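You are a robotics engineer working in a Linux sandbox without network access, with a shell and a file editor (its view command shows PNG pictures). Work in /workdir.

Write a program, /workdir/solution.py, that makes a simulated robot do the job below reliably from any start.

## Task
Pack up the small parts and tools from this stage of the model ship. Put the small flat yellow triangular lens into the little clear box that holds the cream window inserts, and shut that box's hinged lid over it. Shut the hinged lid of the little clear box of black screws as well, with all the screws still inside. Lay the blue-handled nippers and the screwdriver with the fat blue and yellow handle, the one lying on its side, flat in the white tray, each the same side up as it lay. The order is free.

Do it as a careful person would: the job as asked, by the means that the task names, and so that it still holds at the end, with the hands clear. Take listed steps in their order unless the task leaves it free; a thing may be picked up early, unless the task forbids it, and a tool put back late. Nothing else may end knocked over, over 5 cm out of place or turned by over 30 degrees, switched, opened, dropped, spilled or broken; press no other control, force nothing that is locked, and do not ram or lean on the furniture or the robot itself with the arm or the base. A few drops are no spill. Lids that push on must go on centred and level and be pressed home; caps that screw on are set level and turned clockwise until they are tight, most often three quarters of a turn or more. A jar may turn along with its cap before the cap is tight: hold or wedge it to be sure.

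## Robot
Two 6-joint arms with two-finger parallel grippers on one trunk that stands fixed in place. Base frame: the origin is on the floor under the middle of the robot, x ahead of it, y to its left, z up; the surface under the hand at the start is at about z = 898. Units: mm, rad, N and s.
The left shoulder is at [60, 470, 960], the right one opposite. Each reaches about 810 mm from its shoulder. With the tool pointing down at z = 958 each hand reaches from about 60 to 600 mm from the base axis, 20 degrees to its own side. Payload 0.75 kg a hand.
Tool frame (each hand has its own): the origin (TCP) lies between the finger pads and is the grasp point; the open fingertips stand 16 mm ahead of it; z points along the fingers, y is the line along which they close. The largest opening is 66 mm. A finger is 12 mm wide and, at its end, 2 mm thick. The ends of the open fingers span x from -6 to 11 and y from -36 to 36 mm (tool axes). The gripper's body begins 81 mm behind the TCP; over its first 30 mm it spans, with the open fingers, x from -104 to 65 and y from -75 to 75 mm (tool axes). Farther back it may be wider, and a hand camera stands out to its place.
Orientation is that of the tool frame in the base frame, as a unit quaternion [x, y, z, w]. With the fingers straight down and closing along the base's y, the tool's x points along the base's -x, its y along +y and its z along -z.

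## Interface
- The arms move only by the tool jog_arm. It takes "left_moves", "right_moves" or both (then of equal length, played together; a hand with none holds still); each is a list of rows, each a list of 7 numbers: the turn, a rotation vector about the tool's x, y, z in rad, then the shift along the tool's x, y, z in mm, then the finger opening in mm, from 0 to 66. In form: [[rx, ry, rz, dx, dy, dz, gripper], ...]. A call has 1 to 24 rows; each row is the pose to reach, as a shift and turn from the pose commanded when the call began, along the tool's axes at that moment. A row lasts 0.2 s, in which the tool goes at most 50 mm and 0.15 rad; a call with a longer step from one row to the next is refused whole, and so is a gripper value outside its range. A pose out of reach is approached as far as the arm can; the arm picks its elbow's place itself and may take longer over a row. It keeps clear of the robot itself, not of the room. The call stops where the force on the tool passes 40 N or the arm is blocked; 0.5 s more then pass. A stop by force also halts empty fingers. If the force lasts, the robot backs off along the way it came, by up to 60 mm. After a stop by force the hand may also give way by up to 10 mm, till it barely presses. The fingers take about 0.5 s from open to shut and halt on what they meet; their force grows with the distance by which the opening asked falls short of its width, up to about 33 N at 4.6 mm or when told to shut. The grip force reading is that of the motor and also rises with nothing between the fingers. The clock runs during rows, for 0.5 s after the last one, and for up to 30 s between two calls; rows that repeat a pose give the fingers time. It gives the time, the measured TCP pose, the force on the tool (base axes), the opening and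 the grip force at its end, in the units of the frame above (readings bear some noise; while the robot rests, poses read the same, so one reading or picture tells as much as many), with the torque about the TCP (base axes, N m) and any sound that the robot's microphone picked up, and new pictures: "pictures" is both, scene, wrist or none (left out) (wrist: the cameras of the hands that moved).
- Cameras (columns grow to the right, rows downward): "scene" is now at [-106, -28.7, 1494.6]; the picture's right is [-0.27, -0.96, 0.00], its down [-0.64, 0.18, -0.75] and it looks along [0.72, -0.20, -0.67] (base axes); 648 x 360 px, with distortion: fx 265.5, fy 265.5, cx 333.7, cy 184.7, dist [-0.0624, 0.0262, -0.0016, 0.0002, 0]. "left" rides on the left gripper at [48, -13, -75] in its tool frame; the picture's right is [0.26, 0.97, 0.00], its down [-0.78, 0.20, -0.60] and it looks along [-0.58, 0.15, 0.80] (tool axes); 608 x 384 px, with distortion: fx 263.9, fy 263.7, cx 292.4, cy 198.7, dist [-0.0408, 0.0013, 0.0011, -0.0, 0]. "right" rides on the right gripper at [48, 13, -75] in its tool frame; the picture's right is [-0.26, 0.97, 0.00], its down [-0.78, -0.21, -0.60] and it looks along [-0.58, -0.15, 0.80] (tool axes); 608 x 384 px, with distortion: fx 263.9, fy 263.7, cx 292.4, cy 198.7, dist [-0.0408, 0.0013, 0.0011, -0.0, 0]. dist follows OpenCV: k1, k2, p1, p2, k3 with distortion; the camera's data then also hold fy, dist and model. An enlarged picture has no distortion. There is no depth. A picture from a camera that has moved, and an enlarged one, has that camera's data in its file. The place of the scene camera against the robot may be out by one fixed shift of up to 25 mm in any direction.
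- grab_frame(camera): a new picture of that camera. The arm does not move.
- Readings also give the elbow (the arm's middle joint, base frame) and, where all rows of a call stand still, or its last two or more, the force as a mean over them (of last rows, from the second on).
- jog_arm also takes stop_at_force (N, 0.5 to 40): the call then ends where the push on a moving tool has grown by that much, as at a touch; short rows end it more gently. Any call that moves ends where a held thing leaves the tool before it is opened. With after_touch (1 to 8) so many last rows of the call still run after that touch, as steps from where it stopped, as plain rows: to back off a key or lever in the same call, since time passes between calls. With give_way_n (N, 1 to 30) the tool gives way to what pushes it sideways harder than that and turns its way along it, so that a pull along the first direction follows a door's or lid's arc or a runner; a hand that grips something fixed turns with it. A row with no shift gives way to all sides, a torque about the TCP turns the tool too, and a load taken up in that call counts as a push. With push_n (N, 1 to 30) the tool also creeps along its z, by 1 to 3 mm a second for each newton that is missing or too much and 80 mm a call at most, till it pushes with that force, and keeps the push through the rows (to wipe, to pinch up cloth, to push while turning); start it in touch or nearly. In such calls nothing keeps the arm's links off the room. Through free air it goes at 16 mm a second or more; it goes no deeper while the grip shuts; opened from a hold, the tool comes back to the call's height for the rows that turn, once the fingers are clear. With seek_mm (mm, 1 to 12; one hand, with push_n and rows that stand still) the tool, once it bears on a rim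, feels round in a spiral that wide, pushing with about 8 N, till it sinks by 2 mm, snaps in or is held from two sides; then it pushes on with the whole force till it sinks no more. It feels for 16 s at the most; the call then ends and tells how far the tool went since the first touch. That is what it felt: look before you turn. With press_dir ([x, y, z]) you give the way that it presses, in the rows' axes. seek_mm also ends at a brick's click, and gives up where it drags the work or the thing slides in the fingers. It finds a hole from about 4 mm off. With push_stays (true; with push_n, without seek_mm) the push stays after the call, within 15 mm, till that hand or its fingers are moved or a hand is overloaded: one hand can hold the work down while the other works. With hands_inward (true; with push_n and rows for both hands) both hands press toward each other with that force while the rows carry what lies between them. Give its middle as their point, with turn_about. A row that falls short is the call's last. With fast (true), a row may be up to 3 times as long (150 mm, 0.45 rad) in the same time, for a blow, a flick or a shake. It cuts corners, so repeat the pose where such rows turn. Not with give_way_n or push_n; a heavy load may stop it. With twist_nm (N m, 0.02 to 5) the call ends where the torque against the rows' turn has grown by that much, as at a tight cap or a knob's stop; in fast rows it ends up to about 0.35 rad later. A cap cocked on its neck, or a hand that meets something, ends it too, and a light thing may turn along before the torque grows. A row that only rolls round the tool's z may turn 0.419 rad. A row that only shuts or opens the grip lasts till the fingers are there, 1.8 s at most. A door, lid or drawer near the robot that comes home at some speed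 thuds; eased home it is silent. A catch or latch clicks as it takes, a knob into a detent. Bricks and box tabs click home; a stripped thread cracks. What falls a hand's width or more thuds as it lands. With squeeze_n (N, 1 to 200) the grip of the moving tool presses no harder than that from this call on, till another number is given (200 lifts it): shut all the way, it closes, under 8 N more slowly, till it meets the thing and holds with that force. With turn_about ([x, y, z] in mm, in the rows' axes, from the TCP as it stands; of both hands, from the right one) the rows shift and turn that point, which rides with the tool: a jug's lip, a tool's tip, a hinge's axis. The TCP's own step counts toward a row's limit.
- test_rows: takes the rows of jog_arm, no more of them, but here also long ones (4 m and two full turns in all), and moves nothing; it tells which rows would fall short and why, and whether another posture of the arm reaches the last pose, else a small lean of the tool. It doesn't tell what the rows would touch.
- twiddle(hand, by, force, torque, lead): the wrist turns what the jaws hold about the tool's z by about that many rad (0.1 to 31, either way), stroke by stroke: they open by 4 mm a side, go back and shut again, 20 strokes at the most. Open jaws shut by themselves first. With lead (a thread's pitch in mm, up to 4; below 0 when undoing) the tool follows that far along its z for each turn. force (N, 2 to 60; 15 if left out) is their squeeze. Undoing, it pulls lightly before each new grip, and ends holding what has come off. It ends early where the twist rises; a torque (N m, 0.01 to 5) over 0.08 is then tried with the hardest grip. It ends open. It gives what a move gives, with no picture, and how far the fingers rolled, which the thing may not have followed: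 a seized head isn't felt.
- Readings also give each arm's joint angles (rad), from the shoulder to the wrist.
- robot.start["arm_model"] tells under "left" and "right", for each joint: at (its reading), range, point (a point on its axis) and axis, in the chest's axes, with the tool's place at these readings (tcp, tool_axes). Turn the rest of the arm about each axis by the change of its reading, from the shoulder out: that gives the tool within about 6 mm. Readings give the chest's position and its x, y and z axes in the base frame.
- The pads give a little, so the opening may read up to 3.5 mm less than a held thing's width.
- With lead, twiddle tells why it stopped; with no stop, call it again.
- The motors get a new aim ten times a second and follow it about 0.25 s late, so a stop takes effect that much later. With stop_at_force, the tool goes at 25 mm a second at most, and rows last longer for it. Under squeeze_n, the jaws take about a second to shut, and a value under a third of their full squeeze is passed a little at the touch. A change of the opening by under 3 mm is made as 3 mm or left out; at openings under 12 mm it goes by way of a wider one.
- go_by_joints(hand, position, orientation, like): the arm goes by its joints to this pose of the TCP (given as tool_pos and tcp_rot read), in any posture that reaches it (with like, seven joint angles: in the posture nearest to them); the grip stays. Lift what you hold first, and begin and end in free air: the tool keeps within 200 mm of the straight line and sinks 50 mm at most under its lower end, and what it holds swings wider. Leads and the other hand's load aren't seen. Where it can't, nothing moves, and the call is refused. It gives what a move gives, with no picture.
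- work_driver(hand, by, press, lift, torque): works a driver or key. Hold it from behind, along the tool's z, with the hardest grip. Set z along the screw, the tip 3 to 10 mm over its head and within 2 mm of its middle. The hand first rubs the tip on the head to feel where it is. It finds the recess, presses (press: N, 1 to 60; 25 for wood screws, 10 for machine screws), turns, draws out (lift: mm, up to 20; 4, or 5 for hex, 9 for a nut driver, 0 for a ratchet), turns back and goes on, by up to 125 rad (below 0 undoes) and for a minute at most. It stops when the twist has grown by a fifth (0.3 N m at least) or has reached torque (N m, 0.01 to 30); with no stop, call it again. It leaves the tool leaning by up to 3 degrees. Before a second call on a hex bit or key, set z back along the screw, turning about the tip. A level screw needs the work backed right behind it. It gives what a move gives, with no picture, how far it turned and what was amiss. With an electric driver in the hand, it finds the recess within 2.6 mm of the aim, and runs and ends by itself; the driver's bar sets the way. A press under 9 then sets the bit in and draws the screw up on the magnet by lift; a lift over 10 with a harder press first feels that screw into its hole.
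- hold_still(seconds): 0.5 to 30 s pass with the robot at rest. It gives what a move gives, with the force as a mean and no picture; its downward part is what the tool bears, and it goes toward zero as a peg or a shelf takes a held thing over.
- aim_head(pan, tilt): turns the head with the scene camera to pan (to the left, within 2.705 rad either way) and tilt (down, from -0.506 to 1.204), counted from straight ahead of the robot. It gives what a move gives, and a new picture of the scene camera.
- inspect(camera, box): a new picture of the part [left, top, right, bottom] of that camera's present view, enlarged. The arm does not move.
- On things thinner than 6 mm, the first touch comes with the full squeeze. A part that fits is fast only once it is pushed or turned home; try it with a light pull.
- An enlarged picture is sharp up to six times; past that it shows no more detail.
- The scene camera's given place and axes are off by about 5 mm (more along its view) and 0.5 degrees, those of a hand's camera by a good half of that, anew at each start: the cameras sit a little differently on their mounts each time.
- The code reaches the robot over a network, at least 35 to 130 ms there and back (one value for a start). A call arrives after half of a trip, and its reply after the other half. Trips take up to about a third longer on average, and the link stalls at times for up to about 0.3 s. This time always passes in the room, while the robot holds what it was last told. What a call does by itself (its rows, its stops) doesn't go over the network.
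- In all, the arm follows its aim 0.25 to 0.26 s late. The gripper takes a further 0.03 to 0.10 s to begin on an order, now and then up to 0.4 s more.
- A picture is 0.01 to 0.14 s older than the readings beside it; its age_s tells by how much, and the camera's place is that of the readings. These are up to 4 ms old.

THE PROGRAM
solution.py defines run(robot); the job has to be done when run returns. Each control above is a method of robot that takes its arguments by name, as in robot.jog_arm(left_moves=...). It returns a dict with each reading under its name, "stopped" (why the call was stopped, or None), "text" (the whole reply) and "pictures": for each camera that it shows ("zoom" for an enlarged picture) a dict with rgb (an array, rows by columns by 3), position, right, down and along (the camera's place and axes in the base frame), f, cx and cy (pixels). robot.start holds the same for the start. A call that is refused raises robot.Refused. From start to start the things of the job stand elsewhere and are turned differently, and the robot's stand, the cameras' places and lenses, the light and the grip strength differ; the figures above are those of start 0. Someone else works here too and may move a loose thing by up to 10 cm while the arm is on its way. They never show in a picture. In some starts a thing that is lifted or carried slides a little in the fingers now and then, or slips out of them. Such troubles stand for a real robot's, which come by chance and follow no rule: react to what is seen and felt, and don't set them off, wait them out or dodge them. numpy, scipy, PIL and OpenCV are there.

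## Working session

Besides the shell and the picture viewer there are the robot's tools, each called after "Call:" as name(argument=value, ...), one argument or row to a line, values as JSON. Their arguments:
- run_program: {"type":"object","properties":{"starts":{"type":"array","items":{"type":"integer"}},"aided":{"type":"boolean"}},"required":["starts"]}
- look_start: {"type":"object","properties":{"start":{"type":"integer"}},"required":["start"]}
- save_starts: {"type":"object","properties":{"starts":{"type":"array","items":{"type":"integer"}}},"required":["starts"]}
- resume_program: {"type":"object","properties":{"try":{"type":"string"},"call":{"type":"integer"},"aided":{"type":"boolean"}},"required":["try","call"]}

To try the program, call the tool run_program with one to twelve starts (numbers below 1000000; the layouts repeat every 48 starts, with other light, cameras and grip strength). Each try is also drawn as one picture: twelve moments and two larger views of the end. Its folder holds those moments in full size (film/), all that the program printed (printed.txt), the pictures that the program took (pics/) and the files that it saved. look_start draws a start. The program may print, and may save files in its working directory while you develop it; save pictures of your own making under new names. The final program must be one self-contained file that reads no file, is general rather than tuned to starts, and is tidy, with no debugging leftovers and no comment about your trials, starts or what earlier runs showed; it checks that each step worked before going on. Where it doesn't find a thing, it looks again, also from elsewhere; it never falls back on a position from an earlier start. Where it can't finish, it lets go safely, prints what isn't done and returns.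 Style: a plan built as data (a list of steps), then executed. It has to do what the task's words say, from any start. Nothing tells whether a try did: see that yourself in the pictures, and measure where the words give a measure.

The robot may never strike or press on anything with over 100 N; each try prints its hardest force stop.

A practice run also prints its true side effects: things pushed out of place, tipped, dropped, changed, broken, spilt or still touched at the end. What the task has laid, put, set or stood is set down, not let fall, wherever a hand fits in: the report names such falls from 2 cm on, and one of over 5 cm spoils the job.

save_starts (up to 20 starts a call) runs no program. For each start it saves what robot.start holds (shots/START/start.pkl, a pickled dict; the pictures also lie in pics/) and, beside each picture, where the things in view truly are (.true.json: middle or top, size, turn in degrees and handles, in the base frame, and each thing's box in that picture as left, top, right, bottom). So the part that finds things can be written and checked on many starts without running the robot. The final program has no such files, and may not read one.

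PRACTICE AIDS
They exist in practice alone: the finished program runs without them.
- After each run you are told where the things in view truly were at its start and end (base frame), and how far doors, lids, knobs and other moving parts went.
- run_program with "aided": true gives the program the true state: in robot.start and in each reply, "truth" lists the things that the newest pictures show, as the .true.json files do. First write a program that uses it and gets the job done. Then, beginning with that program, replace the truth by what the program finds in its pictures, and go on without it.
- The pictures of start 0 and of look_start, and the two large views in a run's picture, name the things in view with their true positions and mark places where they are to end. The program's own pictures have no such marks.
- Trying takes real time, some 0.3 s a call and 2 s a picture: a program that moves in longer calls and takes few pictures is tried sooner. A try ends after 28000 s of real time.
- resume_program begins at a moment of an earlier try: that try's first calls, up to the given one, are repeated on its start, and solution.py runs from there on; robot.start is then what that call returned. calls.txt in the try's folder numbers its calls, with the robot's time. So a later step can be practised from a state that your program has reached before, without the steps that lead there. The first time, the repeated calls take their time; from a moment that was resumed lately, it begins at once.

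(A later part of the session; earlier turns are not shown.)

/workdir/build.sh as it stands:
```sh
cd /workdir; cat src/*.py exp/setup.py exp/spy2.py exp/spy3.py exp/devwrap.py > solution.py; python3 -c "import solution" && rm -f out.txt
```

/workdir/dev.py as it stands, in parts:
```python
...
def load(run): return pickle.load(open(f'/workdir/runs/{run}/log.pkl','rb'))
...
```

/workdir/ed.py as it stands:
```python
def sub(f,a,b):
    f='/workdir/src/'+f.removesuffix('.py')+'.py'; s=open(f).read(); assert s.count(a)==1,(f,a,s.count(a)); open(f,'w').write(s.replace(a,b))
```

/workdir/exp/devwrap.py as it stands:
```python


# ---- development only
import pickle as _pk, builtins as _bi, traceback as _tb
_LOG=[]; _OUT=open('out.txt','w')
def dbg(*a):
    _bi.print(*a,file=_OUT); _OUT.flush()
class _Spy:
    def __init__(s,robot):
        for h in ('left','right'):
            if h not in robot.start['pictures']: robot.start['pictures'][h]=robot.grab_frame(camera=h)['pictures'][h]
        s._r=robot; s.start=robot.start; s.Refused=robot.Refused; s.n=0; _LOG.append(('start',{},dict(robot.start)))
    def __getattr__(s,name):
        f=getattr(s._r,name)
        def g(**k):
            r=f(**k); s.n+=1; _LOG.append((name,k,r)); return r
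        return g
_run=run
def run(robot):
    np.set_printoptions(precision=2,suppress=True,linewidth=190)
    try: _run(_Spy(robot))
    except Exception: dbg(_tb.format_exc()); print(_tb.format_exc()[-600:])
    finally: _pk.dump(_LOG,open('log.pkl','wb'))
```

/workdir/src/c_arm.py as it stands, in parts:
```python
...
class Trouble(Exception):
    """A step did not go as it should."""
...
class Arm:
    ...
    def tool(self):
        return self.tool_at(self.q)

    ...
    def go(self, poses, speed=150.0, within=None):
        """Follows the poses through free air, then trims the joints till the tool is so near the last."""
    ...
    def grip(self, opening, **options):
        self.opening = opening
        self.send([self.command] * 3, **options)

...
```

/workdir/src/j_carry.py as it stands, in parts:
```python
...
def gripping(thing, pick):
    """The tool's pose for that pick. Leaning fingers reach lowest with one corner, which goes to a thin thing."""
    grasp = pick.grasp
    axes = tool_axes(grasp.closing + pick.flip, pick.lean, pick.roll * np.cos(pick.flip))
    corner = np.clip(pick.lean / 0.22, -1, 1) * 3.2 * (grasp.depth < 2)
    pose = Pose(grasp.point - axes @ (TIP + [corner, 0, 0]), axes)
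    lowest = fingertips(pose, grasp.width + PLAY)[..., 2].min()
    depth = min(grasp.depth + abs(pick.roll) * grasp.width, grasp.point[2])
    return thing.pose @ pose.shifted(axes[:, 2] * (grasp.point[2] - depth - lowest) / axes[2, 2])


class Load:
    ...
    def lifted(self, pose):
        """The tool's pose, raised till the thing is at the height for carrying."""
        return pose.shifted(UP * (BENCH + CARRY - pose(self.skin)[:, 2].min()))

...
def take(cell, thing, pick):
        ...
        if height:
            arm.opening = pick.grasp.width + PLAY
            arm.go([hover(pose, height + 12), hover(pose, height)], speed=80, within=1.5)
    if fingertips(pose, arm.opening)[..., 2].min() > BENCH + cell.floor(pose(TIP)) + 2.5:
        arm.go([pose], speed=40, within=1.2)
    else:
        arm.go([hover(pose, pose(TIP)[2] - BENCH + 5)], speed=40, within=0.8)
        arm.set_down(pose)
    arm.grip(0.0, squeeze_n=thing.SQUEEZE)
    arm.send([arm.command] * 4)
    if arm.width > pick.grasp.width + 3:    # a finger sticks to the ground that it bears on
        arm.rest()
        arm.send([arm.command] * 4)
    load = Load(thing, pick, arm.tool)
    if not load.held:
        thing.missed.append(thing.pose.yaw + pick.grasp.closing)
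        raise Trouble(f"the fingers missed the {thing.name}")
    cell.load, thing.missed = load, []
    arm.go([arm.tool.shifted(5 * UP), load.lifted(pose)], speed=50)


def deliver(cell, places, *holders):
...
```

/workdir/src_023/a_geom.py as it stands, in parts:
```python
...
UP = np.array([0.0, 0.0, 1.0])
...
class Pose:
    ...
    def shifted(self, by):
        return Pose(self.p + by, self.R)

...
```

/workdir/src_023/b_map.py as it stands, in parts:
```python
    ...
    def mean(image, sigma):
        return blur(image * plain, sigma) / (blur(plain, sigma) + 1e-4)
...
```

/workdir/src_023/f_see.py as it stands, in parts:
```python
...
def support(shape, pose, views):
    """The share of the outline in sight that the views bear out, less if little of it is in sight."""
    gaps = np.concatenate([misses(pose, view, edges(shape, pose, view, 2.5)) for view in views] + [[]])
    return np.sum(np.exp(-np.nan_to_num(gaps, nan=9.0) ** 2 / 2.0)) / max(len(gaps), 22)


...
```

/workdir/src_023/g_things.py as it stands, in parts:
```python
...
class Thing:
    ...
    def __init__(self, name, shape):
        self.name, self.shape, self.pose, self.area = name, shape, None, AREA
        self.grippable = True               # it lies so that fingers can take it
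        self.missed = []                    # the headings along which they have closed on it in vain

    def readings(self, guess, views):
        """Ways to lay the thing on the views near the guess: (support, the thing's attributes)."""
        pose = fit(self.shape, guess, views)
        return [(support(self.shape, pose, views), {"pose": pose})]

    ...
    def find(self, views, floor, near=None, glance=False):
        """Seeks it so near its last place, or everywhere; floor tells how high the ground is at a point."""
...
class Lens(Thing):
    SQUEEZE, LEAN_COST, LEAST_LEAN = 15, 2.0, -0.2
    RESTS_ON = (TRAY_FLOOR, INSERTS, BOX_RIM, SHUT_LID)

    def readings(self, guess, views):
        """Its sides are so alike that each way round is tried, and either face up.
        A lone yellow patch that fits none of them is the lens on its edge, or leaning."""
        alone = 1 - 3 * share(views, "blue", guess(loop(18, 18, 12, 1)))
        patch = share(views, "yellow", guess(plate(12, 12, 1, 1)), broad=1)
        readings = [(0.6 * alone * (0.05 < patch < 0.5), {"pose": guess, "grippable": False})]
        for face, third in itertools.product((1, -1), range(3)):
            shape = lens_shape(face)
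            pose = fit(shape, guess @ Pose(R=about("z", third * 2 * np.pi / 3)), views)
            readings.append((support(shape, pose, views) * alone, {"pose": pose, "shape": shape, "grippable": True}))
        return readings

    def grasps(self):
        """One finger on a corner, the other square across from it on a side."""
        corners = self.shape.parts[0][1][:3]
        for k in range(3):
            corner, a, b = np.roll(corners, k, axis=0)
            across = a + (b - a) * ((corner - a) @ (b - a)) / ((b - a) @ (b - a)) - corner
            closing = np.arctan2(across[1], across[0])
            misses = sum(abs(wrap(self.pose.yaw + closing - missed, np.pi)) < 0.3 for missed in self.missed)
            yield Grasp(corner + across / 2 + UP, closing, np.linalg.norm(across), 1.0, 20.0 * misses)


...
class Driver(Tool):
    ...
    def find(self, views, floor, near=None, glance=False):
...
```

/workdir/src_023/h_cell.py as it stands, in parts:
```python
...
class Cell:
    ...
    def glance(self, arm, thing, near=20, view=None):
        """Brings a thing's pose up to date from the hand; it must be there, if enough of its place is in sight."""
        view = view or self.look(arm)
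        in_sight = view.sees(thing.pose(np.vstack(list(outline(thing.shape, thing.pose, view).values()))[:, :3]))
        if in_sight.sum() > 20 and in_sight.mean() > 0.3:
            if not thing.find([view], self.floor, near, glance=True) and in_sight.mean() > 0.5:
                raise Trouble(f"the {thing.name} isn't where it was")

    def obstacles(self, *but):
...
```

```bash
cd /workdir && python3 - <<'E'
from ed import sub
sub('g_things','''            readings.append((support(shape, pose, views) * alone, {"pose": pose, "shape": shape, "grippable": True}))
''','''            score = support(shape, pose, views) * max(alone, 0.7)
            readings.append((score, {"pose": pose, "shape": shape, "grippable": True}))
''')
sub('g_things','''        self.missed = []                    # the headings along which they have closed on it in vain
''','''        self.missed = []                    # the headings along which they have closed on it in vain
        self.doubted = []                   # the places at which a hand's camera has failed to make it out
''')
sub('h_cell','''        """Brings a thing's pose up to date from the hand; it must be there, if enough of its place is in sight."""
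''','''        """Brings a thing's pose up to date from the hand. It must be there, if enough of its place is in sight,
        unless the scene camera has since found it at that same place: glare can hide it from a hand."""
''')
sub('h_cell','''        if in_sight.sum() > 20 and in_sight.mean() > 0.3:
            if not thing.find([view], self.floor, near, glance=True) and in_sight.mean() > 0.5:
                raise Trouble(f"the {thing.name} isn't where it was")
''','''        if in_sight.sum() <= 20 or in_sight.mean() <= 0.3 or thing.find([view], self.floor, near, glance=True):
            return
        if in_sight.mean() > 0.5 and all(np.linalg.norm(thing.pose.p - place) > 4 for place in thing.doubted):
            thing.doubted.append(thing.pose.p)
            raise Trouble(f"the {thing.name} isn't where it was")
''')
sub('j_carry','''    corner = np.clip(pick.lean / 0.22, -1, 1) * 3.2 * (grasp.depth < 2)
''','''    corner = np.interp(pick.lean, (-0.18, 0.18, 0.35), (-2.5, 2.5, 3.5)) * (grasp.depth < 2)
''')
sub('j_carry','''    arm.grip(0.0, squeeze_n=thing.SQUEEZE)
''','''    thing.missed.append(thing.pose.yaw + pick.grasp.closing)
    arm.grip(0.0, squeeze_n=thing.SQUEEZE)
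''')
sub('j_carry','''        thing.missed.append(thing.pose.yaw + pick.grasp.closing)
        raise Trouble(f"the fingers missed the {thing.name}")
    cell.load, thing.missed = load, []
    arm.go([arm.tool.shifted(5 * UP), load.lifted(pose)], speed=50)
''','''        raise Trouble(f"the fingers missed the {thing.name}")
    cell.load = load
    arm.go([arm.tool.shifted(5 * UP), load.lifted(pose)], speed=50)
    thing.missed.clear()
''')
sub('g_things','SQUEEZE, LEAN_COST, LEAST_LEAN = 15, 2.0, -0.2','SQUEEZE, LEAN_COST, LEAST_LEAN = 15, 2.5, -0.2')
E
sh build.sh
```

```text
(no output)
```

Call:
run_program(
  starts=[63,49,50,53,54,56,57,60,61,62,64,66],
)

```text
start 63: the program ran to its end; ended at 382 s after 224 calls; force stops 0; side effects: none; picture: runs/026_start63/film.png
truly, at the start (base frame, mm): yellow lens middle [232.0, 155.0, 898.0], turned -40.0 degrees; window box middle [428.0, 136.0, 905.0], turned 0.0 degrees; window box lid middle [428.0, 174.0, 939.0], turned to 105.0 degrees (shut 0.0, open 150.0); screw box lid middle [427.0, -10.0, 938.0], turned to 105.0 degrees (shut 0.0, open 178.0); sprue nippers middle [482.0, -9.0, 901.0], turned -94.0 degrees; parts tray top [430.0, -160.0, 900.0], turned 0.0 degrees; cross-head screwdriver middle [321.0, -70.0, 910.0], turned -17.0 degrees; window insert middle [414.0, 151.0, 903.0], turned 132.0 degrees; window insert middle [413.0, 135.0, 903.0], turned 103.0 degrees; window insert middle [415.0, 122.0, 903.0], turned 167.0 degrees; window insert middle [430.0, 151.0, 903.0], turned 138.0 degrees; window insert middle [428.0, 134.0, 903.0], turned 88.0 degrees; window insert middle [429.0, 122.0, 903.0], turned 174.0 degrees; window insert middle [443.0, 150.0, 903.0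], turned 173.0 degrees; window insert middle [443.0, 134.0, 903.0], turned 127.0 degrees; window insert middle [442.0, 123.0, 903.0], turned 123.0 degrees
truly, at the end (base frame, mm): yellow lens middle [422.0, 135.0, 904.0], turned 22.0 degrees; window box middle [428.0, 133.0, 905.0], turned 0.0 degrees; window box lid middle [428.0, 133.0, 916.0], turned to -0.0 degrees (shut 0.0, open 150.0); screw box lid middle [387.0, -10.0, 917.0], turned to -0.0 degrees (shut 0.0, open 178.0); sprue nippers middle [429.0, -182.0, 905.0], turned 180.0 degrees; parts tray top [428.0, -163.0, 900.0], turned 0.0 degrees; cross-head screwdriver middle [424.0, -165.0, 915.0], turned -6.0 degrees; port frame screw middle [254.0, -636.0, 913.0], turned to 0.0 degrees (shut 0.0, open 3240.0); metal ship frame middle [335.0, -680.0, 903.0], turned -90.0 degrees; starboard frame screw middle [254.0, -724.0, 913.0], turned to 0.0 degrees (shut 0.0, open 3240.0); bridge deck middle [348.0, 713.0, 907.0], turned -90.0 degrees; model holder stand middle [560.0, -442.0, 930.0], turned -90.0 degrees; pipette middle [543.0, 508.0, 905.0], turned 8.0 degrees; parts tray middle [428.0, -163.0, 907.0], turned 0.0 degrees; cable clip middle [557.0, 405.0, 906.0], turned -62.0 degrees; window insert middle [414.0, 148.0, 903.0], turned 132.0 degrees
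truly, parts that move: window box lid turns from 0 (shut) to 150 (open) degrees: 105 at the start, -0 to 105 on the way, -0 at the end; screw box lid turns from 0 (shut) to 178 (open) degrees: 105 at the start, -0 to 105 on the way, -0 at the end; nipper handle turns from 0 (shut) to 16 (open) degrees: -0 at the start, -0 to -0 on the way, -0 at the end; port frame screw turns from 0 (shut) to 3240 (open) degrees: 0 at the start, 0 to 0 on the way, 0 at the end; starboard frame screw turns from 0 (shut) to 3240 (open) degrees: 0 at the start, 0 to 0 on the way, 0 at the end

start 49: the program ran to its end; ended at 381 s after 220 calls; force stops 0; side effects: none; picture: runs/026_start49/film.png
truly, at the start (base frame, mm): yellow lens middle [381.0, 66.0, 898.0], turned 81.0 degrees; window box middle [364.0, -34.0, 905.0], turned -90.0 degrees; window box lid middle [402.0, -34.0, 939.0], turned to 105.0 degrees (shut 0.0, open 150.0); screw box lid middle [427.0, -110.0, 938.0], turned to 105.0 degrees (shut 0.0, open 178.0); sprue nippers middle [478.0, -36.0, 901.0], turned -111.0 degrees; parts tray top [430.0, -260.0, 900.0], turned 0.0 degrees; cross-head screwdriver middle [321.0, -170.0, 910.0], turned -17.0 degrees; window insert middle [350.0, -21.0, 903.0], turned 78.0 degrees; window insert middle [363.0, -19.0, 903.0], turned 13.0 degrees; window insert middle [350.0, -35.0, 903.0], turned 84.0 degrees; parts tray middle [430.0, -260.0, 907.0], turned 0.0 degrees; window insert middle [362.0, -34.0, 903.0], turned -1.0 degrees; window insert middle [379.0, -20.0, 903.0], turned 42.0 degrees; window insert middle [351.0, -48.0, 903.0], turned 33.0 degrees; window insert middle [362.0, -49.0, 903.0], turned 37.0 degrees; window insert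 middle [379.0, -36.0, 903.0], turned 49.0 degrees
truly, at the end (base frame, mm): yellow lens middle [355.0, -31.0, 905.0], turned 146.0 degrees; window box middle [361.0, -34.0, 905.0], turned -90.0 degrees; window box lid middle [361.0, -34.0, 916.0], turned to -0.0 degrees (shut 0.0, open 150.0); screw box lid middle [388.0, -110.0, 917.0], turned to -0.0 degrees (shut 0.0, open 178.0); sprue nippers middle [429.0, -281.0, 905.0], turned 180.0 degrees; parts tray top [429.0, -262.0, 900.0], turned 0.0 degrees; cross-head screwdriver middle [426.0, -263.0, 914.0], turned -6.0 degrees; bridge deck middle [348.0, 613.0, 907.0], turned -90.0 degrees; parts tray middle [429.0, -262.0, 907.0], turned 0.0 degrees; nipper handle middle [420.0, -235.0, 905.0], turned to -0.0 degrees (shut 0.0, open 16.0); port frame screw middle [254.0, -736.0, 913.0], turned to 0.0 degrees (shut 0.0, open 3240.0); pipette middle [543.0, 408.0, 905.0], turned 8.0 degrees; model holder stand middle [560.0, -542.0, 930.0], turned -90.0 degrees; small screw middle [371.0, -126.0, 903.0], turned 139.0 degrees; small screw middle [380.0, -127.0, 903.0], turned -30.0 degrees; small screw middle [388.0, -127.0, 903.0], turned -60.0 degrees
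truly, parts that move: window box lid turns from 0 (shut) to 150 (open) degrees: 105 at the start, -0 to 105 on the way, -0 at the end; screw box lid turns from 0 (shut) to 178 (open) degrees: 105 at the start, -0 to 105 on the way, -0 at the end; work light key slides from 0 (shut) to 1 (open) mm: -0 at the start, -0 to -0 on the way, -0 at the end; lamp remote key slides from 0 (shut) to 1 (open) mm: -0 at the start, -0 to -0 on the way, -0 at the end; work light dimmer key slides from 0 (shut) to 1 (open) mm: -0 at the start, -0 to -0 on the way, -0 at the end; nipper handle turns from 0 (shut) to 16 (open) degrees: -0 at the start, -0 to -0 on the way, -0 at the end; tweezers leg turns from 0 (shut) to 5 (open) degrees: -0 at the start, -0 to -0 on the way, -0 at the end; port frame screw turns from 0 (shut) to 3240 (open) degrees: 0 at the start, 0 to 0 on the way, 0 at the end

start 50: the program ran to its end; ended at 418 s after 259 calls; force stops 0; side effects: none; picture: runs/026_start50/film.png
truly, at the start (base frame, mm): yellow lens middle [316.0, 84.0, 898.0], turned 164.0 degrees; window box middle [420.0, 208.0, 905.0], turned 41.0 degrees; window box lid middle [395.0, 237.0, 939.0], turned to 105.0 degrees (shut 0.0, open 150.0); screw box lid middle [427.0, -10.0, 938.0], turned to 105.0 degrees (shut 0.0, open 178.0); sprue nippers middle [510.0, -30.0, 902.0], turned -90.0 degrees; parts tray top [430.0, -160.0, 900.0], turned 0.0 degrees; cross-head screwdriver middle [321.0, -70.0, 910.0], turned -17.0 degrees; window insert middle [400.0, 210.0, 903.0], turned 173.0 degrees; window insert middle [411.0, 220.0, 903.0], turned 180.0 degrees; window insert middle [409.0, 197.0, 903.0], turned 144.0 degrees; window insert middle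 [422.0, 228.0, 903.0], turned -145.0 degrees; window insert middle [421.0, 207.0, 903.0], turned 130.0 degrees; window insert middle [419.0, 189.0, 903.0], turned -151.0 degrees; window insert middle [433.0, 217.0, 903.0], turned 169.0 degrees; window insert middle [430.0, 198.0, 903.0], turned -144.0 degrees; window insert middle [439.0, 208.0, 903.0], turned 165.0 degrees
truly, at the end (base frame, mm): yellow lens middle [424.0, 202.0, 905.0], turned 22.0 degrees; window box middle [422.0, 206.0, 905.0], turned 41.0 degrees; window box lid middle [422.0, 206.0, 916.0], turned to -0.0 degrees (shut 0.0, open 150.0); screw box lid middle [383.0, -10.0, 917.0], turned to -0.0 degrees (shut 0.0, open 178.0); sprue nippers middle [430.0, -180.0, 905.0], turned 180.0 degrees; parts tray top [430.0, -160.0, 900.0], turned 0.0 degrees; cross-head screwdriver middle [426.0, -162.0, 914.0], turned -6.0 degrees; port frame screw middle [254.0, -636.0, 913.0], turned to 0.0 degrees (shut 0.0, open 3240.0); metal ship frame middle [335.0, -680.0, 903.0], turned -90.0 degrees; starboard frame screw middle [254.0, -724.0, 913.0], turned to 0.0 degrees (shut 0.0, open 3240.0); window insert middle [413.0, 219.0, 903.0], turned 180.0 degrees; window insert middle [401.0, 208.0, 903.0], turned 173.0 degrees; window insert middle [423.0, 227.0, 903.0], turned -145.0 degrees; window insert middle [411.0, 196.0, 903.0], turned 144.0 degrees; window insert middle [434.0, 216.0, 903.0], turned 168.0 degrees; bridge deck middle [348.0, 713.0, 907.0], turned -90.0 degrees
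truly, parts that move: window box lid turns from 0 (shut) to 150 (open) degrees: 105 at the start, -0 to 105 on the way, -0 at the end; screw box lid turns from 0 (shut) to 178 (open) degrees: 105 at the start, -0 to 105 on the way, -0 at the end; work light key slides from 0 (shut) to 1 (open) mm: -0 at the start, -0 to -0 on the way, -0 at the end; tweezers leg turns from 0 (shut) to 5 (open) degrees: -0 at the start, -0 to -0 on the way, -0 at the end; nipper handle turns from 0 (shut) to 16 (open) degrees: -0 at the start, -0 to -0 on the way, -0 at the end; port frame screw turns from 0 (shut) to 3240 (open) degrees: 0 at the start, 0 to 0 on the way, 0 at the end; starboard frame screw turns from 0 (shut) to 3240 (open) degrees: 0 at the start, 0 to 0 on the way, 0 at the end
put the lens in the box of inserts: the left hand was held up: stopped in row 9 (left hand): the held thing left the tool; the commanded pose is now the measured one

start 53: the program ran to its end; ended at 432 s after 251 calls; force stops 0; side effects: none; picture: runs/026_start53/film.png
truly, at the start (base frame, mm): yellow lens middle [317.0, 224.0, 898.0], turned 2.0 degrees; window box middle [408.0, 174.0, 905.0], turned 26.0 degrees; window box lid middle [391.0, 209.0, 939.0], turned to 105.0 degrees (shut 0.0, open 150.0); screw box lid middle [426.0, -10.0, 938.0], turned to 105.0 degrees (shut 0.0, open 178.0); sprue nippers middle [497.0, -5.0, 901.0], turned -110.0 degrees; parts tray top [430.0, -160.0, 900.0], turned 0.0 degrees; cross-head screwdriver middle [321.0, -70.0, 910.0], turned -17.0 degrees; screw box middle [389.0, -10.0, 905.0], turned -90.0 degrees; nipper handle middle [450.0, 2.0, 901.0], turned to -0.0 degrees (shut 0.0, open 16.0); parts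 tray middle [430.0, -160.0, 907.0], turned 0.0 degrees; window insert middle [389.0, 181.0, 903.0], turned 158.0 degrees; window insert middle [395.0, 166.0, 903.0], turned 129.0 degrees; window insert middle [403.0, 188.0, 903.0], turned 164.0 degrees; window insert middle [427.0, 169.0, 903.0], turned 149.0 degrees; strip of black tape middle [549.0, -161.0, 900.0], turned -90.0 degrees; tweezers middle [596.0, 130.0, 905.0], turned -21.0 degrees
truly, at the end (base frame, mm): yellow lens middle [401.0, 171.0, 904.0], turned 47.0 degrees; window box middle [410.0, 172.0, 905.0], turned 25.0 degrees; window box lid middle [409.0, 172.0, 916.0], turned to -0.0 degrees (shut 0.0, open 150.0); screw box lid middle [385.0, -10.0, 917.0], turned to -0.0 degrees (shut 0.0, open 178.0); sprue nippers middle [429.0, -179.0, 905.0], turned -180.0 degrees; parts tray top [430.0, -160.0, 900.0], turned 0.0 degrees; cross-head screwdriver middle [426.0, -163.0, 914.0], turned -6.0 degrees; port frame screw middle [254.0, -636.0, 913.0], turned to 0.0 degrees (shut 0.0, open 3240.0); metal ship frame middle [335.0, -680.0, 903.0], turned -90.0 degrees; starboard frame screw middle [254.0, -724.0, 913.0], turned to 0.0 degrees (shut 0.0, open 3240.0); window insert middle [390.0, 179.0, 903.0], turned 158.0 degrees; bridge deck middle [348.0, 713.0, 907.0], turned -90.0 degrees; window insert middle [404.0, 186.0, 903.0], turned 164.0 degrees; window insert middle [416.0, 191.0, 903.0], turned -161.0 degrees; model holder stand middle [560.0, -442.0, 930.0], turned -90.0 degrees; window insert middle [393.0, 163.0, 903.0], turned 122.0 degrees
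truly, parts that move: window box lid turns from 0 (shut) to 150 (open) degrees: 105 at the start, -0 to 105 on the way, -0 at the end; screw box lid turns from 0 (shut) to 178 (open) degrees: 105 at the start, -0 to 105 on the way, -0 at the end; nipper handle turns from 0 (shut) to 16 (open) degrees: -0 at the start, -0 to -0 on the way, -0 at the end; tweezers leg turns from 0 (shut) to 5 (open) degrees: -0 at the start, -0 to -0 on the way, -0 at the end; work light key slides from 0 (shut) to 1 (open) mm: -0 at the start, -0 to -0 on the way, -0 at the end; port frame screw turns from 0 (shut) to 3240 (open) degrees: 0 at the start, 0 to 0 on the way, 0 at the end; starboard frame screw turns from 0 (shut) to 3240 (open) degrees: 0 at the start, 0 to 0 on the way, 0 at the end
put the lens in the box of inserts: the yellow lens isn't where it was

start 54: the program ran to its end; ended at 405 s after 231 calls; force stops 0; side effects: none; picture: runs/026_start54/film.png
truly, at the start (base frame, mm): window box middle [329.0, 242.0, 905.0], turned 99.0 degrees; window box lid middle [291.0, 236.0, 939.0], turned to 105.0 degrees (shut 0.0, open 150.0); screw box lid middle [427.0, -10.0, 938.0], turned to 105.0 degrees (shut 0.0, open 178.0); sprue nippers middle [510.0, -30.0, 902.0], turned -90.0 degrees; parts tray top [430.0, -160.0, 900.0], turned 0.0 degrees; cross-head screwdriver middle [321.0, -70.0, 910.0], turned -17.0 degrees; window insert middle [340.0, 258.0, 903.0], turned -138.0 degrees; window insert middle [343.0, 246.0, 903.0], turned -87.0 degrees; window insert middle [328.0, 257.0, 903.0], turned -134.0 degrees; window insert middle [330.0, 243.0, 903.0], turned -173.0 degrees; window insert middle [345.0, 231.0, 903.0],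 turned -94.0 degrees; window insert middle [313.0, 254.0, 903.0], turned -87.0 degrees; window insert middle [333.0, 227.0, 903.0], turned -158.0 degrees; window insert middle [314.0, 241.0, 903.0], turned -123.0 degrees; window insert middle [317.0, 226.0, 903.0], turned -129.0 degrees; small screw middle [382.0, 6.0, 903.0], turned -44.0 degrees
truly, at the end (base frame, mm): yellow lens middle [329.0, 239.0, 905.0], turned -169.0 degrees; window box middle [332.0, 243.0, 905.0], turned 99.0 degrees; window box lid middle [332.0, 243.0, 916.0], turned to -0.0 degrees (shut 0.0, open 150.0); screw box lid middle [384.0, -11.0, 917.0], turned to -0.0 degrees (shut 0.0, open 178.0); sprue nippers middle [429.0, -178.0, 905.0], turned -180.0 degrees; parts tray top [432.0, -158.0, 900.0], turned 0.0 degrees; cross-head screwdriver middle [427.0, -160.0, 914.0], turned -6.0 degrees; port frame screw middle [254.0, -636.0, 913.0], turned to 0.0 degrees (shut 0.0, open 3240.0); window insert middle [315.0, 255.0, 903.0], turned -87.0 degrees; window insert middle [330.0, 258.0, 903.0], turned -133.0 degrees; window insert middle [342.0, 259.0, 903.0], turned -137.0 degrees; window insert middle [316.0, 241.0, 903.0], turned -123.0 degrees; window insert middle [345.0, 246.0, 903.0], turned -86.0 degrees; window insert middle [319.0, 226.0, 903.0], turned -128.0 degrees; window insert middle [335.0, 228.0, 903.0], turned -158.0 degrees; window insert middle [347.0, 232.0, 903.0], turned -93.0 degrees
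truly, parts that move: window box lid turns from 0 (shut) to 150 (open) degrees: 105 at the start, -0 to 105 on the way, -0 at the end; screw box lid turns from 0 (shut) to 178 (open) degrees: 105 at the start, -0 to 105 on the way, -0 at the end; nipper handle turns from 0 (shut) to 16 (open) degrees: -0 at the start, -0 to -0 on the way, -0 at the end; tweezers leg turns from 0 (shut) to 5 (open) degrees: -0 at the start, -0 to -0 on the way, -0 at the end; port frame screw turns from 0 (shut) to 3240 (open) degrees: 0 at the start, 0 to 0 on the way, 0 at the end

start 56: the program ran to its end; ended at 397 s after 259 calls; force stops 0; side effects: none; picture: runs/026_start56/film.png
truly, at the start (base frame, mm): yellow lens middle [406.0, 73.0, 898.0], turned 10.0 degrees; window box middle [506.0, 202.0, 905.0], turned -32.0 degrees; window box lid middle [526.0, 235.0, 939.0], turned to 105.0 degrees (shut 0.0, open 150.0); screw box lid middle [477.0, -60.0, 938.0], turned to 105.0 degrees (shut 0.0, open 178.0); sprue nippers middle [465.0, 74.0, 901.0], turned 77.0 degrees; parts tray top [480.0, -210.0, 900.0], turned 0.0 degrees; cross-head screwdriver middle [371.0, -120.0, 910.0], turned -17.0 degrees; small screw middle [424.0, -69.0, 903.0], turned -78.0 degrees; small screw middle [423.0, -76.0, 903.0], turned 139.0 degrees; small screw middle [432.0, -60.0, 903.0], turned 130.0 degrees; screw box middle [440.0, -60.0, 905.0], turned -90.0 degrees; window insert middle [487.0, 197.0, 903.0], turned 136.0 degrees; window insert middle [492.0, 209.0, 903.0], turned 71.0 degrees; window insert middle [500.0, 189.0, 903.0], turned 143.0 degrees; window insert middle [506.0, 200.0, 903.0], turned 57.0 degrees; window insert middle [511.0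, 183.0, 903.0], turned 92.0 degrees
truly, at the end (base frame, mm): yellow lens middle [505.0, 203.0, 905.0], turned 51.0 degrees; window box middle [504.0, 197.0, 905.0], turned -33.0 degrees; window box lid middle [504.0, 197.0, 916.0], turned to -0.0 degrees (shut 0.0, open 150.0); screw box lid middle [436.0, -61.0, 917.0], turned to -0.0 degrees (shut 0.0, open 178.0); sprue nippers middle [480.0, -189.0, 905.0], turned 0.0 degrees; parts tray top [480.0, -210.0, 900.0], turned 0.0 degrees; cross-head screwdriver middle [485.0, -212.0, 914.0], turned -173.0 degrees; bridge deck middle [398.0, 663.0, 907.0], turned -90.0 degrees; nipper handle middle [490.0, -234.0, 905.0], turned to -0.0 degrees (shut 0.0, open 16.0); metal ship frame middle [385.0, -730.0, 903.0], turned -90.0 degrees; parts tray middle [480.0, -210.0, 907.0], turned 0.0 degrees; window insert middle [488.0, 207.0, 903.0], turned 70.0 degrees; window insert middle [485.0, 193.0, 903.0], turned 135.0 degrees; window insert middle [514.0, 210.0, 903.0], turned 104.0 degrees; window insert middle [497.0, 185.0, 903.0], turned 142.0 degrees; model holder stand middle [610.0, -492.0, 930.0], turned -90.0 degrees
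truly, parts that move: window box lid turns from 0 (shut) to 150 (open) degrees: 105 at the start, -0 to 105 on the way, -0 at the end; screw box lid turns from 0 (shut) to 178 (open) degrees: 105 at the start, -0 to 105 on the way, -0 at the end; nipper handle turns from 0 (shut) to 16 (open) degrees: -0 at the start, -0 to -0 on the way, -0 at the end; tweezers leg turns from 0 (shut) to 5 (open) degrees: -0 at the start, -0 to -0 on the way, -0 at the end

start 57: the program ran to its end; ended at 736 s after 463 calls; force stops 4, the hardest at 42 N; side effects: helping hand was pushed out of place; red black tool was pushed out of place; picture: runs/026_start57/film.png
truly, at the start (base frame, mm): yellow lens middle [293.0, 61.0, 898.0], turned 10.0 degrees; window box middle [397.0, 78.0, 905.0], turned -23.0 degrees; window box lid middle [412.0, 113.0, 939.0], turned to 105.0 degrees (shut 0.0, open 150.0); screw box lid middle [427.0, -10.0, 938.0], turned to 105.0 degrees (shut 0.0, open 178.0); sprue nippers middle [510.0, -30.0, 902.0], turned -90.0 degrees; parts tray top [430.0, -160.0, 900.0], turned 0.0 degrees; cross-head screwdriver middle [321.0, -70.0, 910.0], turned -17.0 degrees; window insert middle [383.0, 83.0, 903.0], turned 80.0 degrees; window insert middle [379.0, 70.0, 903.0], turned 144.0 degrees; window insert middle [390.0, 97.0, 903.0], turned 109.0 degrees; window insert middle [397.0, 76.0, 903.0], turned 65.0 degrees; window insert middle [393.0, 64.0, 903.0], turned 151.0 degrees; window insert middle [405.0, 91.0, 903.0], turned 115.0 degrees; screw box middle [390.0, -10.0, 905.0], turned -90.0 degrees; window insert middle [405.0, 60.0, 903.0], turned 100.0 degrees; window insert middle [410.0, 70.0, 903.0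], turned 104.0 degrees
truly, at the end (base frame, mm): yellow lens middle [402.0, 80.0, 905.0], turned 72.0 degrees; window box middle [397.0, 78.0, 905.0], turned -23.0 degrees; window box lid middle [412.0, 113.0, 939.0], turned to 105.0 degrees (shut 0.0, open 150.0); screw box lid middle [385.0, -12.0, 917.0], turned to -0.0 degrees (shut 0.0, open 178.0); sprue nippers middle [430.0, -182.0, 905.0], turned -180.0 degrees; parts tray top [429.0, -162.0, 900.0], turned 0.0 degrees; cross-head screwdriver middle [426.0, -164.0, 914.0], turned -6.0 degrees; model holder stand middle [417.0, -432.0, 930.0], turned -87.0 degrees; port frame screw middle [254.0, -636.0, 913.0], turned to 0.0 degrees (shut 0.0, open 3240.0); metal ship frame middle [335.0, -680.0, 903.0], turned -90.0 degrees; hand drill grip middle [507.0, -444.0, 914.0], turned -105.0 degrees; starboard frame screw middle [254.0, -724.0, 913.0], turned to 0.0 degrees (shut 0.0, open 3240.0); bridge deck middle [348.0, 713.0, 907.0], turned -90.0 degrees; pipette middle [543.0, 508.0, 905.0], turned 8.0 degrees; parts tray middle [429.0, -162.0, 907.0], turned 0.0 degrees; cable clip middle [557.0, 405.0, 906.0], turned -62.0 degrees
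truly, parts that move: window box lid turns from 0 (shut) to 150 (open) degrees: 105 at the start, 105 to 105 on the way, 105 at the end; screw box lid turns from 0 (shut) to 178 (open) degrees: 105 at the start, -0 to 105 on the way, -0 at the end; nipper handle turns from 0 (shut) to 16 (open) degrees: -0 at the start, -0 to -0 on the way, -0 at the end; work light key slides from 0 (shut) to 1 (open) mm: -0 at the start, -0 to -0 on the way, -0 at the end; tweezers leg turns from 0 (shut) to 5 (open) degrees: -0 at the start, -0 to -0 on the way, -0 at the end; port frame screw turns from 0 (shut) to 3240 (open) degrees: 0 at the start, 0 to 0 on the way, 0 at the end; starboard frame screw turns from 0 (shut) to 3240 (open) degrees: 0 at the start, 0 to 0 on the way, 0 at the end
put the lens in the box of inserts: the right hand was held up: it stayed short
put the lens in the box of inserts: the yellow lens isn't where it was
put the lens in the box of inserts: the right hand was held up: it stayed short
put the lens in the box of inserts: the yellow lens isn't where it was
put the lens in the box of inserts: the right hand was held up: it stayed short
put the lens in the box of inserts: the yellow lens isn't where it was
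put the lens in the box of inserts: the right hand was held up: stopped in row 1 (right hand): the force on the tool passed its limit at 40 N (the readings are from after the stop); the commanded pose is now the measured one
put the lens in the box of inserts: the right hand was held up: stopped in row 1 (right hand): the force on the tool passed its limit at 42 N (the readings are from after the stop); the commanded pose is now the measured one
put the lens in the box of inserts: the right hand was held up: stopped in row 1 (right hand): the force on the tool passed its limit at 40 N (the readings are from after the stop); the commanded pose is now the measured one
put the lens in the box of inserts: the fingers missed the yellow lens
put the lens in the box of inserts: the yellow lens isn't where it was
put the lens in the box of inserts: the yellow lens isn't where it was
put the lens in the box of inserts: the fingers missed the yellow lens
look at the bench: the right hand was held up: stopped in row 4 (right hand): the held thing left the tool; the commanded pose is now the measured one
not done: put the lens in the box of inserts
not done: shut the box of inserts

start 60: the program ran to its end; ended at 384 s after 225 calls; force stops 0; side effects: none; picture: runs/026_start60/film.png
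truly, at the start (base frame, mm): yellow lens middle [375.0, 178.0, 898.0], turned 78.0 degrees; window box middle [265.0, 97.0, 905.0], turned -150.0 degrees; window box lid middle [285.0, 64.0, 939.0], turned to 105.0 degrees (shut 0.0, open 150.0); screw box lid middle [427.0, -60.0, 938.0], turned to 105.0 degrees (shut 0.0, open 178.0); sprue nippers middle [510.0, -80.0, 902.0], turned -90.0 degrees; parts tray top [430.0, -210.0, 900.0], turned 0.0 degrees; cross-head screwdriver middle [321.0, -120.0, 910.0], turned -17.0 degrees; window insert middle [269.0, 116.0, 903.0], turned 18.0 degrees; window insert middle [257.0, 109.0, 903.0], turned 25.0 degrees; window insert middle [277.0, 106.0, 903.0], turned -46.0 degrees; window insert middle [264.0, 98.0, 903.0], turned -61.0 degrees; window insert middle [246.0, 101.0, 903.0], turned -26.0 degrees; window insert middle [251.0, 91.0, 903.0], turned -22.0 degrees; window insert middle [284.0, 92.0, 903.0], turned -17.0 degrees; window insert middle [271.0, 83.0, 903.0], turned -11.0 degrees; window insert middle [260.0, 78.0, 903.0], turned 24.0 degrees
truly, at the end (base frame, mm): yellow lens middle [266.0, 104.0, 905.0], turned 18.0 degrees; window box middle [264.0, 98.0, 905.0], turned -150.0 degrees; window box lid middle [264.0, 98.0, 916.0], turned to -0.0 degrees (shut 0.0, open 150.0); screw box lid middle [388.0, -60.0, 917.0], turned to -0.0 degrees (shut 0.0, open 178.0); sprue nippers middle [429.0, -229.0, 905.0], turned -179.0 degrees; parts tray top [430.0, -210.0, 900.0], turned 0.0 degrees; cross-head screwdriver middle [424.0, -212.0, 914.0], turned -5.0 degrees; port frame screw middle [254.0, -686.0, 913.0], turned to 0.0 degrees (shut 0.0, open 3240.0); bridge deck middle [348.0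, 663.0, 907.0], turned -90.0 degrees; parts tray middle [430.0, -210.0, 907.0], turned 0.0 degrees; window insert middle [269.0, 117.0, 903.0], turned 18.0 degrees; window insert middle [256.0, 110.0, 903.0], turned 25.0 degrees; nipper handle middle [418.0, -183.0, 905.0], turned to -0.0 degrees (shut 0.0, open 16.0); metal ship frame middle [335.0, -730.0, 903.0], turned -90.0 degrees; model holder stand middle [560.0, -492.0, 930.0], turned -90.0 degrees; window insert middle [277.0, 107.0, 903.0], turned -46.0 degrees
truly, parts that move: window box lid turns from 0 (shut) to 150 (open) degrees: 105 at the start, -0 to 105 on the way, -0 at the end; screw box lid turns from 0 (shut) to 178 (open) degrees: 105 at the start, -0 to 105 on the way, -0 at the end; nipper handle turns from 0 (shut) to 16 (open) degrees: -0 at the start, -0 to -0 on the way, -0 at the end; tweezers leg turns from 0 (shut) to 5 (open) degrees: -0 at the start, -0 to -0 on the way, -0 at the end; port frame screw turns from 0 (shut) to 3240 (open) degrees: 0 at the start, 0 to 0 on the way, 0 at the end

start 61: the program ran to its end; ended at 474 s after 301 calls; force stops 0; side effects: none; picture: runs/026_start61/film.png
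truly, at the start (base frame, mm): yellow lens middle [263.0, 87.0, 898.0], turned 57.0 degrees; window box middle [363.0, 226.0, 905.0], turned 142.0 degrees; window box lid middle [339.0, 196.0, 939.0], turned to 105.0 degrees (shut 0.0, open 150.0); screw box lid middle [427.0, -10.0, 938.0], turned to 105.0 degrees (shut 0.0, open 178.0); sprue nippers middle [510.0, -30.0, 902.0], turned -90.0 degrees; parts tray top [430.0, -160.0, 900.0], turned 0.0 degrees; cross-head screwdriver middle [321.0, -70.0, 910.0], turned -17.0 degrees; window insert middle [352.0, 215.0, 903.0], turned -80.0 degrees; window insert middle [343.0, 224.0, 903.0], turned -44.0 degrees; window insert middle [364.0, 227.0, 903.0], turned -130.0 degrees; window insert middle [352.0, 237.0, 903.0], turned -91.0 degrees; window insert middle [376.0, 218.0, 903.0], turned -115.0 degrees; window insert middle [360.0, 245.0, 903.0], turned -95.0 degrees; window insert middle [371.0, 238.0, 903.0], turned -44.0 degrees; window insert middle [382.0, 229.0, 903.0], turned -51.0 degrees; small screw middle [373.0, -26.0, 903.0], turned 139.0 degrees
truly, at the end (base frame, mm): yellow lens middle [363.0, 226.0, 905.0], turned -136.0 degrees; window box middle [365.0, 228.0, 905.0], turned 142.0 degrees; window box lid middle [364.0, 228.0, 916.0], turned to -0.0 degrees (shut 0.0, open 150.0); screw box lid middle [387.0, -8.0, 917.0], turned to -0.0 degrees (shut 0.0, open 178.0); sprue nippers middle [429.0, -180.0, 905.0], turned -179.0 degrees; parts tray top [428.0, -160.0, 900.0], turned 1.0 degrees; cross-head screwdriver middle [426.0, -162.0, 914.0], turned -6.0 degrees; port frame screw middle [254.0, -636.0, 913.0], turned to 0.0 degrees (shut 0.0, open 3240.0); window insert middle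 [361.0, 247.0, 903.0], turned -95.0 degrees; window insert middle [353.0, 238.0, 903.0], turned -91.0 degrees; window insert middle [344.0, 225.0, 903.0], turned -44.0 degrees; window insert middle [372.0, 240.0, 903.0], turned -44.0 degrees; window insert middle [354.0, 217.0, 903.0], turned -80.0 degrees; window insert middle [383.0, 230.0, 903.0], turned -51.0 degrees; window insert middle [377.0, 219.0, 903.0], turned -115.0 degrees; window insert middle [366.0, 207.0, 903.0], turned -86.0 degrees
truly, parts that move: window box lid turns from 0 (shut) to 150 (open) degrees: 105 at the start, -0 to 105 on the way, -0 at the end; screw box lid turns from 0 (shut) to 178 (open) degrees: 105 at the start, -0 to 105 on the way, -0 at the end; work light key slides from 0 (shut) to 1 (open) mm: -0 at the start, -0 to -0 on the way, -0 at the end; nipper handle turns from 0 (shut) to 16 (open) degrees: -0 at the start, -0 to -0 on the way, -0 at the end; tweezers leg turns from 0 (shut) to 5 (open) degrees: -0 at the start, -0 to -0 on the way, -0 at the end; port frame screw turns from 0 (shut) to 3240 (open) degrees: 0 at the start, 0 to 0 on the way, 0 at the end
lay the nippers in the tray: the right hand was held up: stopped in row 9 (right hand): the held thing left the tool; the commanded pose is now the measured one

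start 62: the program ran to its end; ended at 379 s after 233 calls; force stops 0; side effects: none; picture: runs/026_start62/film.png
truly, at the start (base frame, mm): yellow lens middle [258.0, 75.0, 898.0], turned 76.0 degrees; window box middle [446.0, 39.0, 905.0], turned -98.0 degrees; window box lid middle [484.0, 34.0, 939.0], turned to 105.0 degrees (shut 0.0, open 150.0); screw box lid middle [427.0, -110.0, 938.0], turned to 105.0 degrees (shut 0.0, open 178.0); sprue nippers middle [478.0, -37.0, 902.0], turned 2.0 degrees; parts tray top [430.0, -260.0, 900.0], turned 0.0 degrees; cross-head screwdriver middle [321.0, -170.0, 910.0], turned -17.0 degrees; small screw middle [382.0, -126.0, 903.0], turned -31.0 degrees; screw box middle [390.0, -110.0, 905.0], turned -90.0 degrees; parts tray middle [430.0, -260.0, 907.0], turned 0.0 degrees; window insert middle [431.0, 40.0, 903.0], turned 77.0 degrees; window insert middle [434.0, 54.0, 903.0], turned 70.0 degrees; window insert middle [431.0, 26.0, 903.0], turned 26.0 degrees; window insert middle [444.0, 39.0, 903.0], turned -9.0 degrees; window insert middle [447.0, 54.0, 903.0], turned 6.0 degrees; window insert middle [442.0, 24.0, 903.0], turned 30.0 degrees
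truly, at the end (base frame, mm): yellow lens middle [436.0, 56.0, 905.0], turned -56.0 degrees; window box middle [442.0, 42.0, 905.0], turned -97.0 degrees; window box lid middle [442.0, 42.0, 916.0], turned to -0.0 degrees (shut 0.0, open 150.0); screw box lid middle [387.0, -112.0, 917.0], turned to -0.0 degrees (shut 0.0, open 178.0); sprue nippers middle [427.0, -240.0, 905.0], turned 0.0 degrees; parts tray top [430.0, -260.0, 900.0], turned 0.0 degrees; cross-head screwdriver middle [431.0, -263.0, 914.0], turned -173.0 degrees; bridge deck middle [348.0, 613.0, 907.0], turned -90.0 degrees; nipper handle middle [437.0, -285.0, 905.0], turned to -0.0 degrees (shut 0.0, open 16.0); parts tray middle [430.0, -260.0, 907.0], turned 0.0 degrees; pipette middle [543.0, 408.0, 905.0], turned 8.0 degrees; small screw middle [370.0, -128.0, 903.0], turned 139.0 degrees; model holder stand middle [560.0, -542.0, 930.0], turned -90.0 degrees; small screw middle [379.0, -128.0, 903.0], turned -30.0 degrees; small screw middle [371.0, -121.0, 903.0], turned -78.0 degrees; small screw middle [387.0, -129.0, 903.0], turned -60.0 degrees
truly, parts that move: window box lid turns from 0 (shut) to 150 (open) degrees: 105 at the start, -0 to 105 on the way, -0 at the end; screw box lid turns from 0 (shut) to 178 (open) degrees: 105 at the start, -0 to 105 on the way, -0 at the end; nipper handle turns from 0 (shut) to 16 (open) degrees: -0 at the start, -0 to -0 on the way, -0 at the end; work light key slides from 0 (shut) to 1 (open) mm: -0 at the start, -0 to -0 on the way, -0 at the end; lamp remote key slides from 0 (shut) to 1 (open) mm: -0 at the start, -0 to -0 on the way, -0 at the end; tweezers leg turns from 0 (shut) to 5 (open) degrees: -0 at the start, -0 to -0 on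 the way, -0 at the end
put the lens in the box of inserts: the left hand was held up: stopped in row 20 (left hand): the held thing left the tool; the commanded pose is now the measured one

start 64: the program ran to its end; ended at 392 s after 229 calls; force stops 0; side effects: none; picture: runs/026_start64/film.png
truly, at the start (base frame, mm): yellow lens middle [256.0, 111.0, 898.0], turned 174.0 degrees; window box middle [318.0, 122.0, 905.0], turned -88.0 degrees; window box lid middle [356.0, 123.0, 939.0], turned to 105.0 degrees (shut 0.0, open 150.0); screw box lid middle [427.0, -10.0, 938.0], turned to 105.0 degrees (shut 0.0, open 178.0); sprue nippers middle [510.0, -30.0, 902.0], turned -90.0 degrees; parts tray top [430.0, -160.0, 900.0], turned 0.0 degrees; cross-head screwdriver middle [321.0, -70.0, 910.0], turned -17.0 degrees; window insert middle [303.0, 135.0, 903.0], turned 80.0 degrees; window insert middle [316.0, 137.0, 903.0], turned 16.0 degrees; window insert middle [332.0, 137.0, 903.0], turned 45.0 degrees; window insert middle [304.0, 120.0, 903.0], turned 87.0 degrees; window insert middle [316.0, 122.0, 903.0], turned 1.0 degrees; window insert middle [333.0, 121.0, 903.0], turned 51.0 degrees; window insert middle [306.0, 107.0, 903.0], turned 36.0 degrees; window insert middle [317.0, 107.0, 903.0], turned 40.0 degrees; window insert middle [333.0, 108.0, 903.0], turned 86.0 degrees
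truly, at the end (base frame, mm): yellow lens middle [309.0, 125.0, 905.0], turned -170.0 degrees; window box middle [315.0, 121.0, 905.0], turned -89.0 degrees; window box lid middle [315.0, 121.0, 916.0], turned to -0.0 degrees (shut 0.0, open 150.0); screw box lid middle [385.0, -11.0, 917.0], turned to -0.0 degrees (shut 0.0, open 178.0); sprue nippers middle [429.0, -180.0, 905.0], turned 180.0 degrees; parts tray top [429.0, -162.0, 900.0], turned 0.0 degrees; cross-head screwdriver middle [426.0, -163.0, 914.0], turned -7.0 degrees; metal ship frame middle [335.0, -680.0, 903.0], turned -90.0 degrees; window insert middle [301.0, 137.0, 903.0], turned 83.0 degrees; window insert middle [314.0, 138.0, 903.0], turned 11.0 degrees; bridge deck middle [348.0, 713.0, 907.0], turned -90.0 degrees; window insert middle [330.0, 136.0, 903.0], turned 44.0 degrees; model holder stand middle [560.0, -442.0, 930.0], turned -90.0 degrees; window insert middle [301.0, 120.0, 903.0], turned 86.0 degrees; window insert middle [314.0, 120.0, 903.0], turned 1.0 degrees; window insert middle [331.0, 120.0, 903.0], turned 50.0 degrees
truly, parts that move: window box lid turns from 0 (shut) to 150 (open) degrees: 105 at the start, -0 to 105 on the way, -0 at the end; screw box lid turns from 0 (shut) to 178 (open) degrees: 105 at the start, -0 to 105 on the way, -0 at the end; nipper handle turns from 0 (shut) to 16 (open) degrees: -0 at the start, -0 to -0 on the way, -0 at the end; tweezers leg turns from 0 (shut) to 5 (open) degrees: -0 at the start, -0 to -0 on the way, -0 at the end

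start 66: the program ran to its end; ended at 411 s after 233 calls; force stops 0; side effects: none; picture: runs/026_start66/film.png
truly, at the start (base frame, mm): yellow lens middle [429.0, 130.0, 898.0], turned -4.0 degrees; window box middle [419.0, 33.0, 905.0], turned -55.0 degrees; window box lid middle [450.0, 55.0, 939.0], turned to 105.0 degrees (shut 0.0, open 150.0); screw box lid middle [477.0, -60.0, 938.0], turned to 105.0 degrees (shut 0.0, open 178.0); sprue nippers middle [518.0, -59.0, 901.0], turned 88.0 degrees; parts tray top [480.0, -210.0, 900.0], turned 0.0 degrees; cross-head screwdriver middle [371.0, -120.0, 910.0], turned -17.0 degrees; window insert middle [400.0, 35.0, 903.0], turned 113.0 degrees; window insert middle [409.0, 45.0, 903.0], turned 49.0 degrees; window insert middle [423.0, 53.0, 903.0], turned 78.0 degrees; window insert middle [418.0, 32.0, 903.0], turned 34.0 degrees; window insert middle [432.0, 40.0, 903.0], turned 84.0 degrees; window insert middle [439.0, 29.0, 903.0], turned 119.0 degrees; screw box middle [440.0, -60.0, 905.0], turned -90.0 degrees; parts tray middle [480.0, -210.0, 907.0], turned 0.0 degrees; nipper handle middle [564.0, -52.0, 903.0], turned to -0.0 degrees (shut 0.0, open 16.0)
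truly, at the end (base frame, mm): yellow lens middle [418.0, 34.0, 905.0], turned -66.0 degrees; window box middle [416.0, 32.0, 905.0], turned -54.0 degrees; window box lid middle [416.0, 32.0, 916.0], turned to -0.0 degrees (shut 0.0, open 150.0); screw box lid middle [436.0, -59.0, 917.0], turned to -0.0 degrees (shut 0.0, open 178.0); sprue nippers middle [480.0, -190.0, 905.0], turned 0.0 degrees; parts tray top [479.0, -212.0, 900.0], turned 0.0 degrees; cross-head screwdriver middle [484.0, -214.0, 914.0], turned -173.0 degrees; bridge deck middle [398.0, 663.0, 907.0], turned -90.0 degrees; nipper handle middle [490.0, -236.0, 905.0], turned to -0.0 degrees (shut 0.0, open 16.0); parts tray middle [479.0, -212.0, 907.0], turned 0.0 degrees; metal ship frame middle [385.0, -730.0, 903.0], turned -90.0 degrees; pipette middle [593.0, 458.0, 905.0], turned 8.0 degrees; white charging plug middle [577.0, 519.0, 900.0], turned 180.0 degrees; model holder stand middle [610.0, -492.0, 930.0], turned -90.0 degrees
truly, parts that move: window box lid turns from 0 (shut) to 150 (open) degrees: 105 at the start, -0 to 105 on the way, -0 at the end; screw box lid turns from 0 (shut) to 178 (open) degrees: 105 at the start, -0 to 105 on the way, -0 at the end; nipper handle turns from 0 (shut) to 16 (open) degrees: -0 at the start, -0 to -0 on the way, -0 at the end; work light key slides from 0 (shut) to 1 (open) mm: -0 at the start, -0 to -0 on the way, -0 at the end
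```

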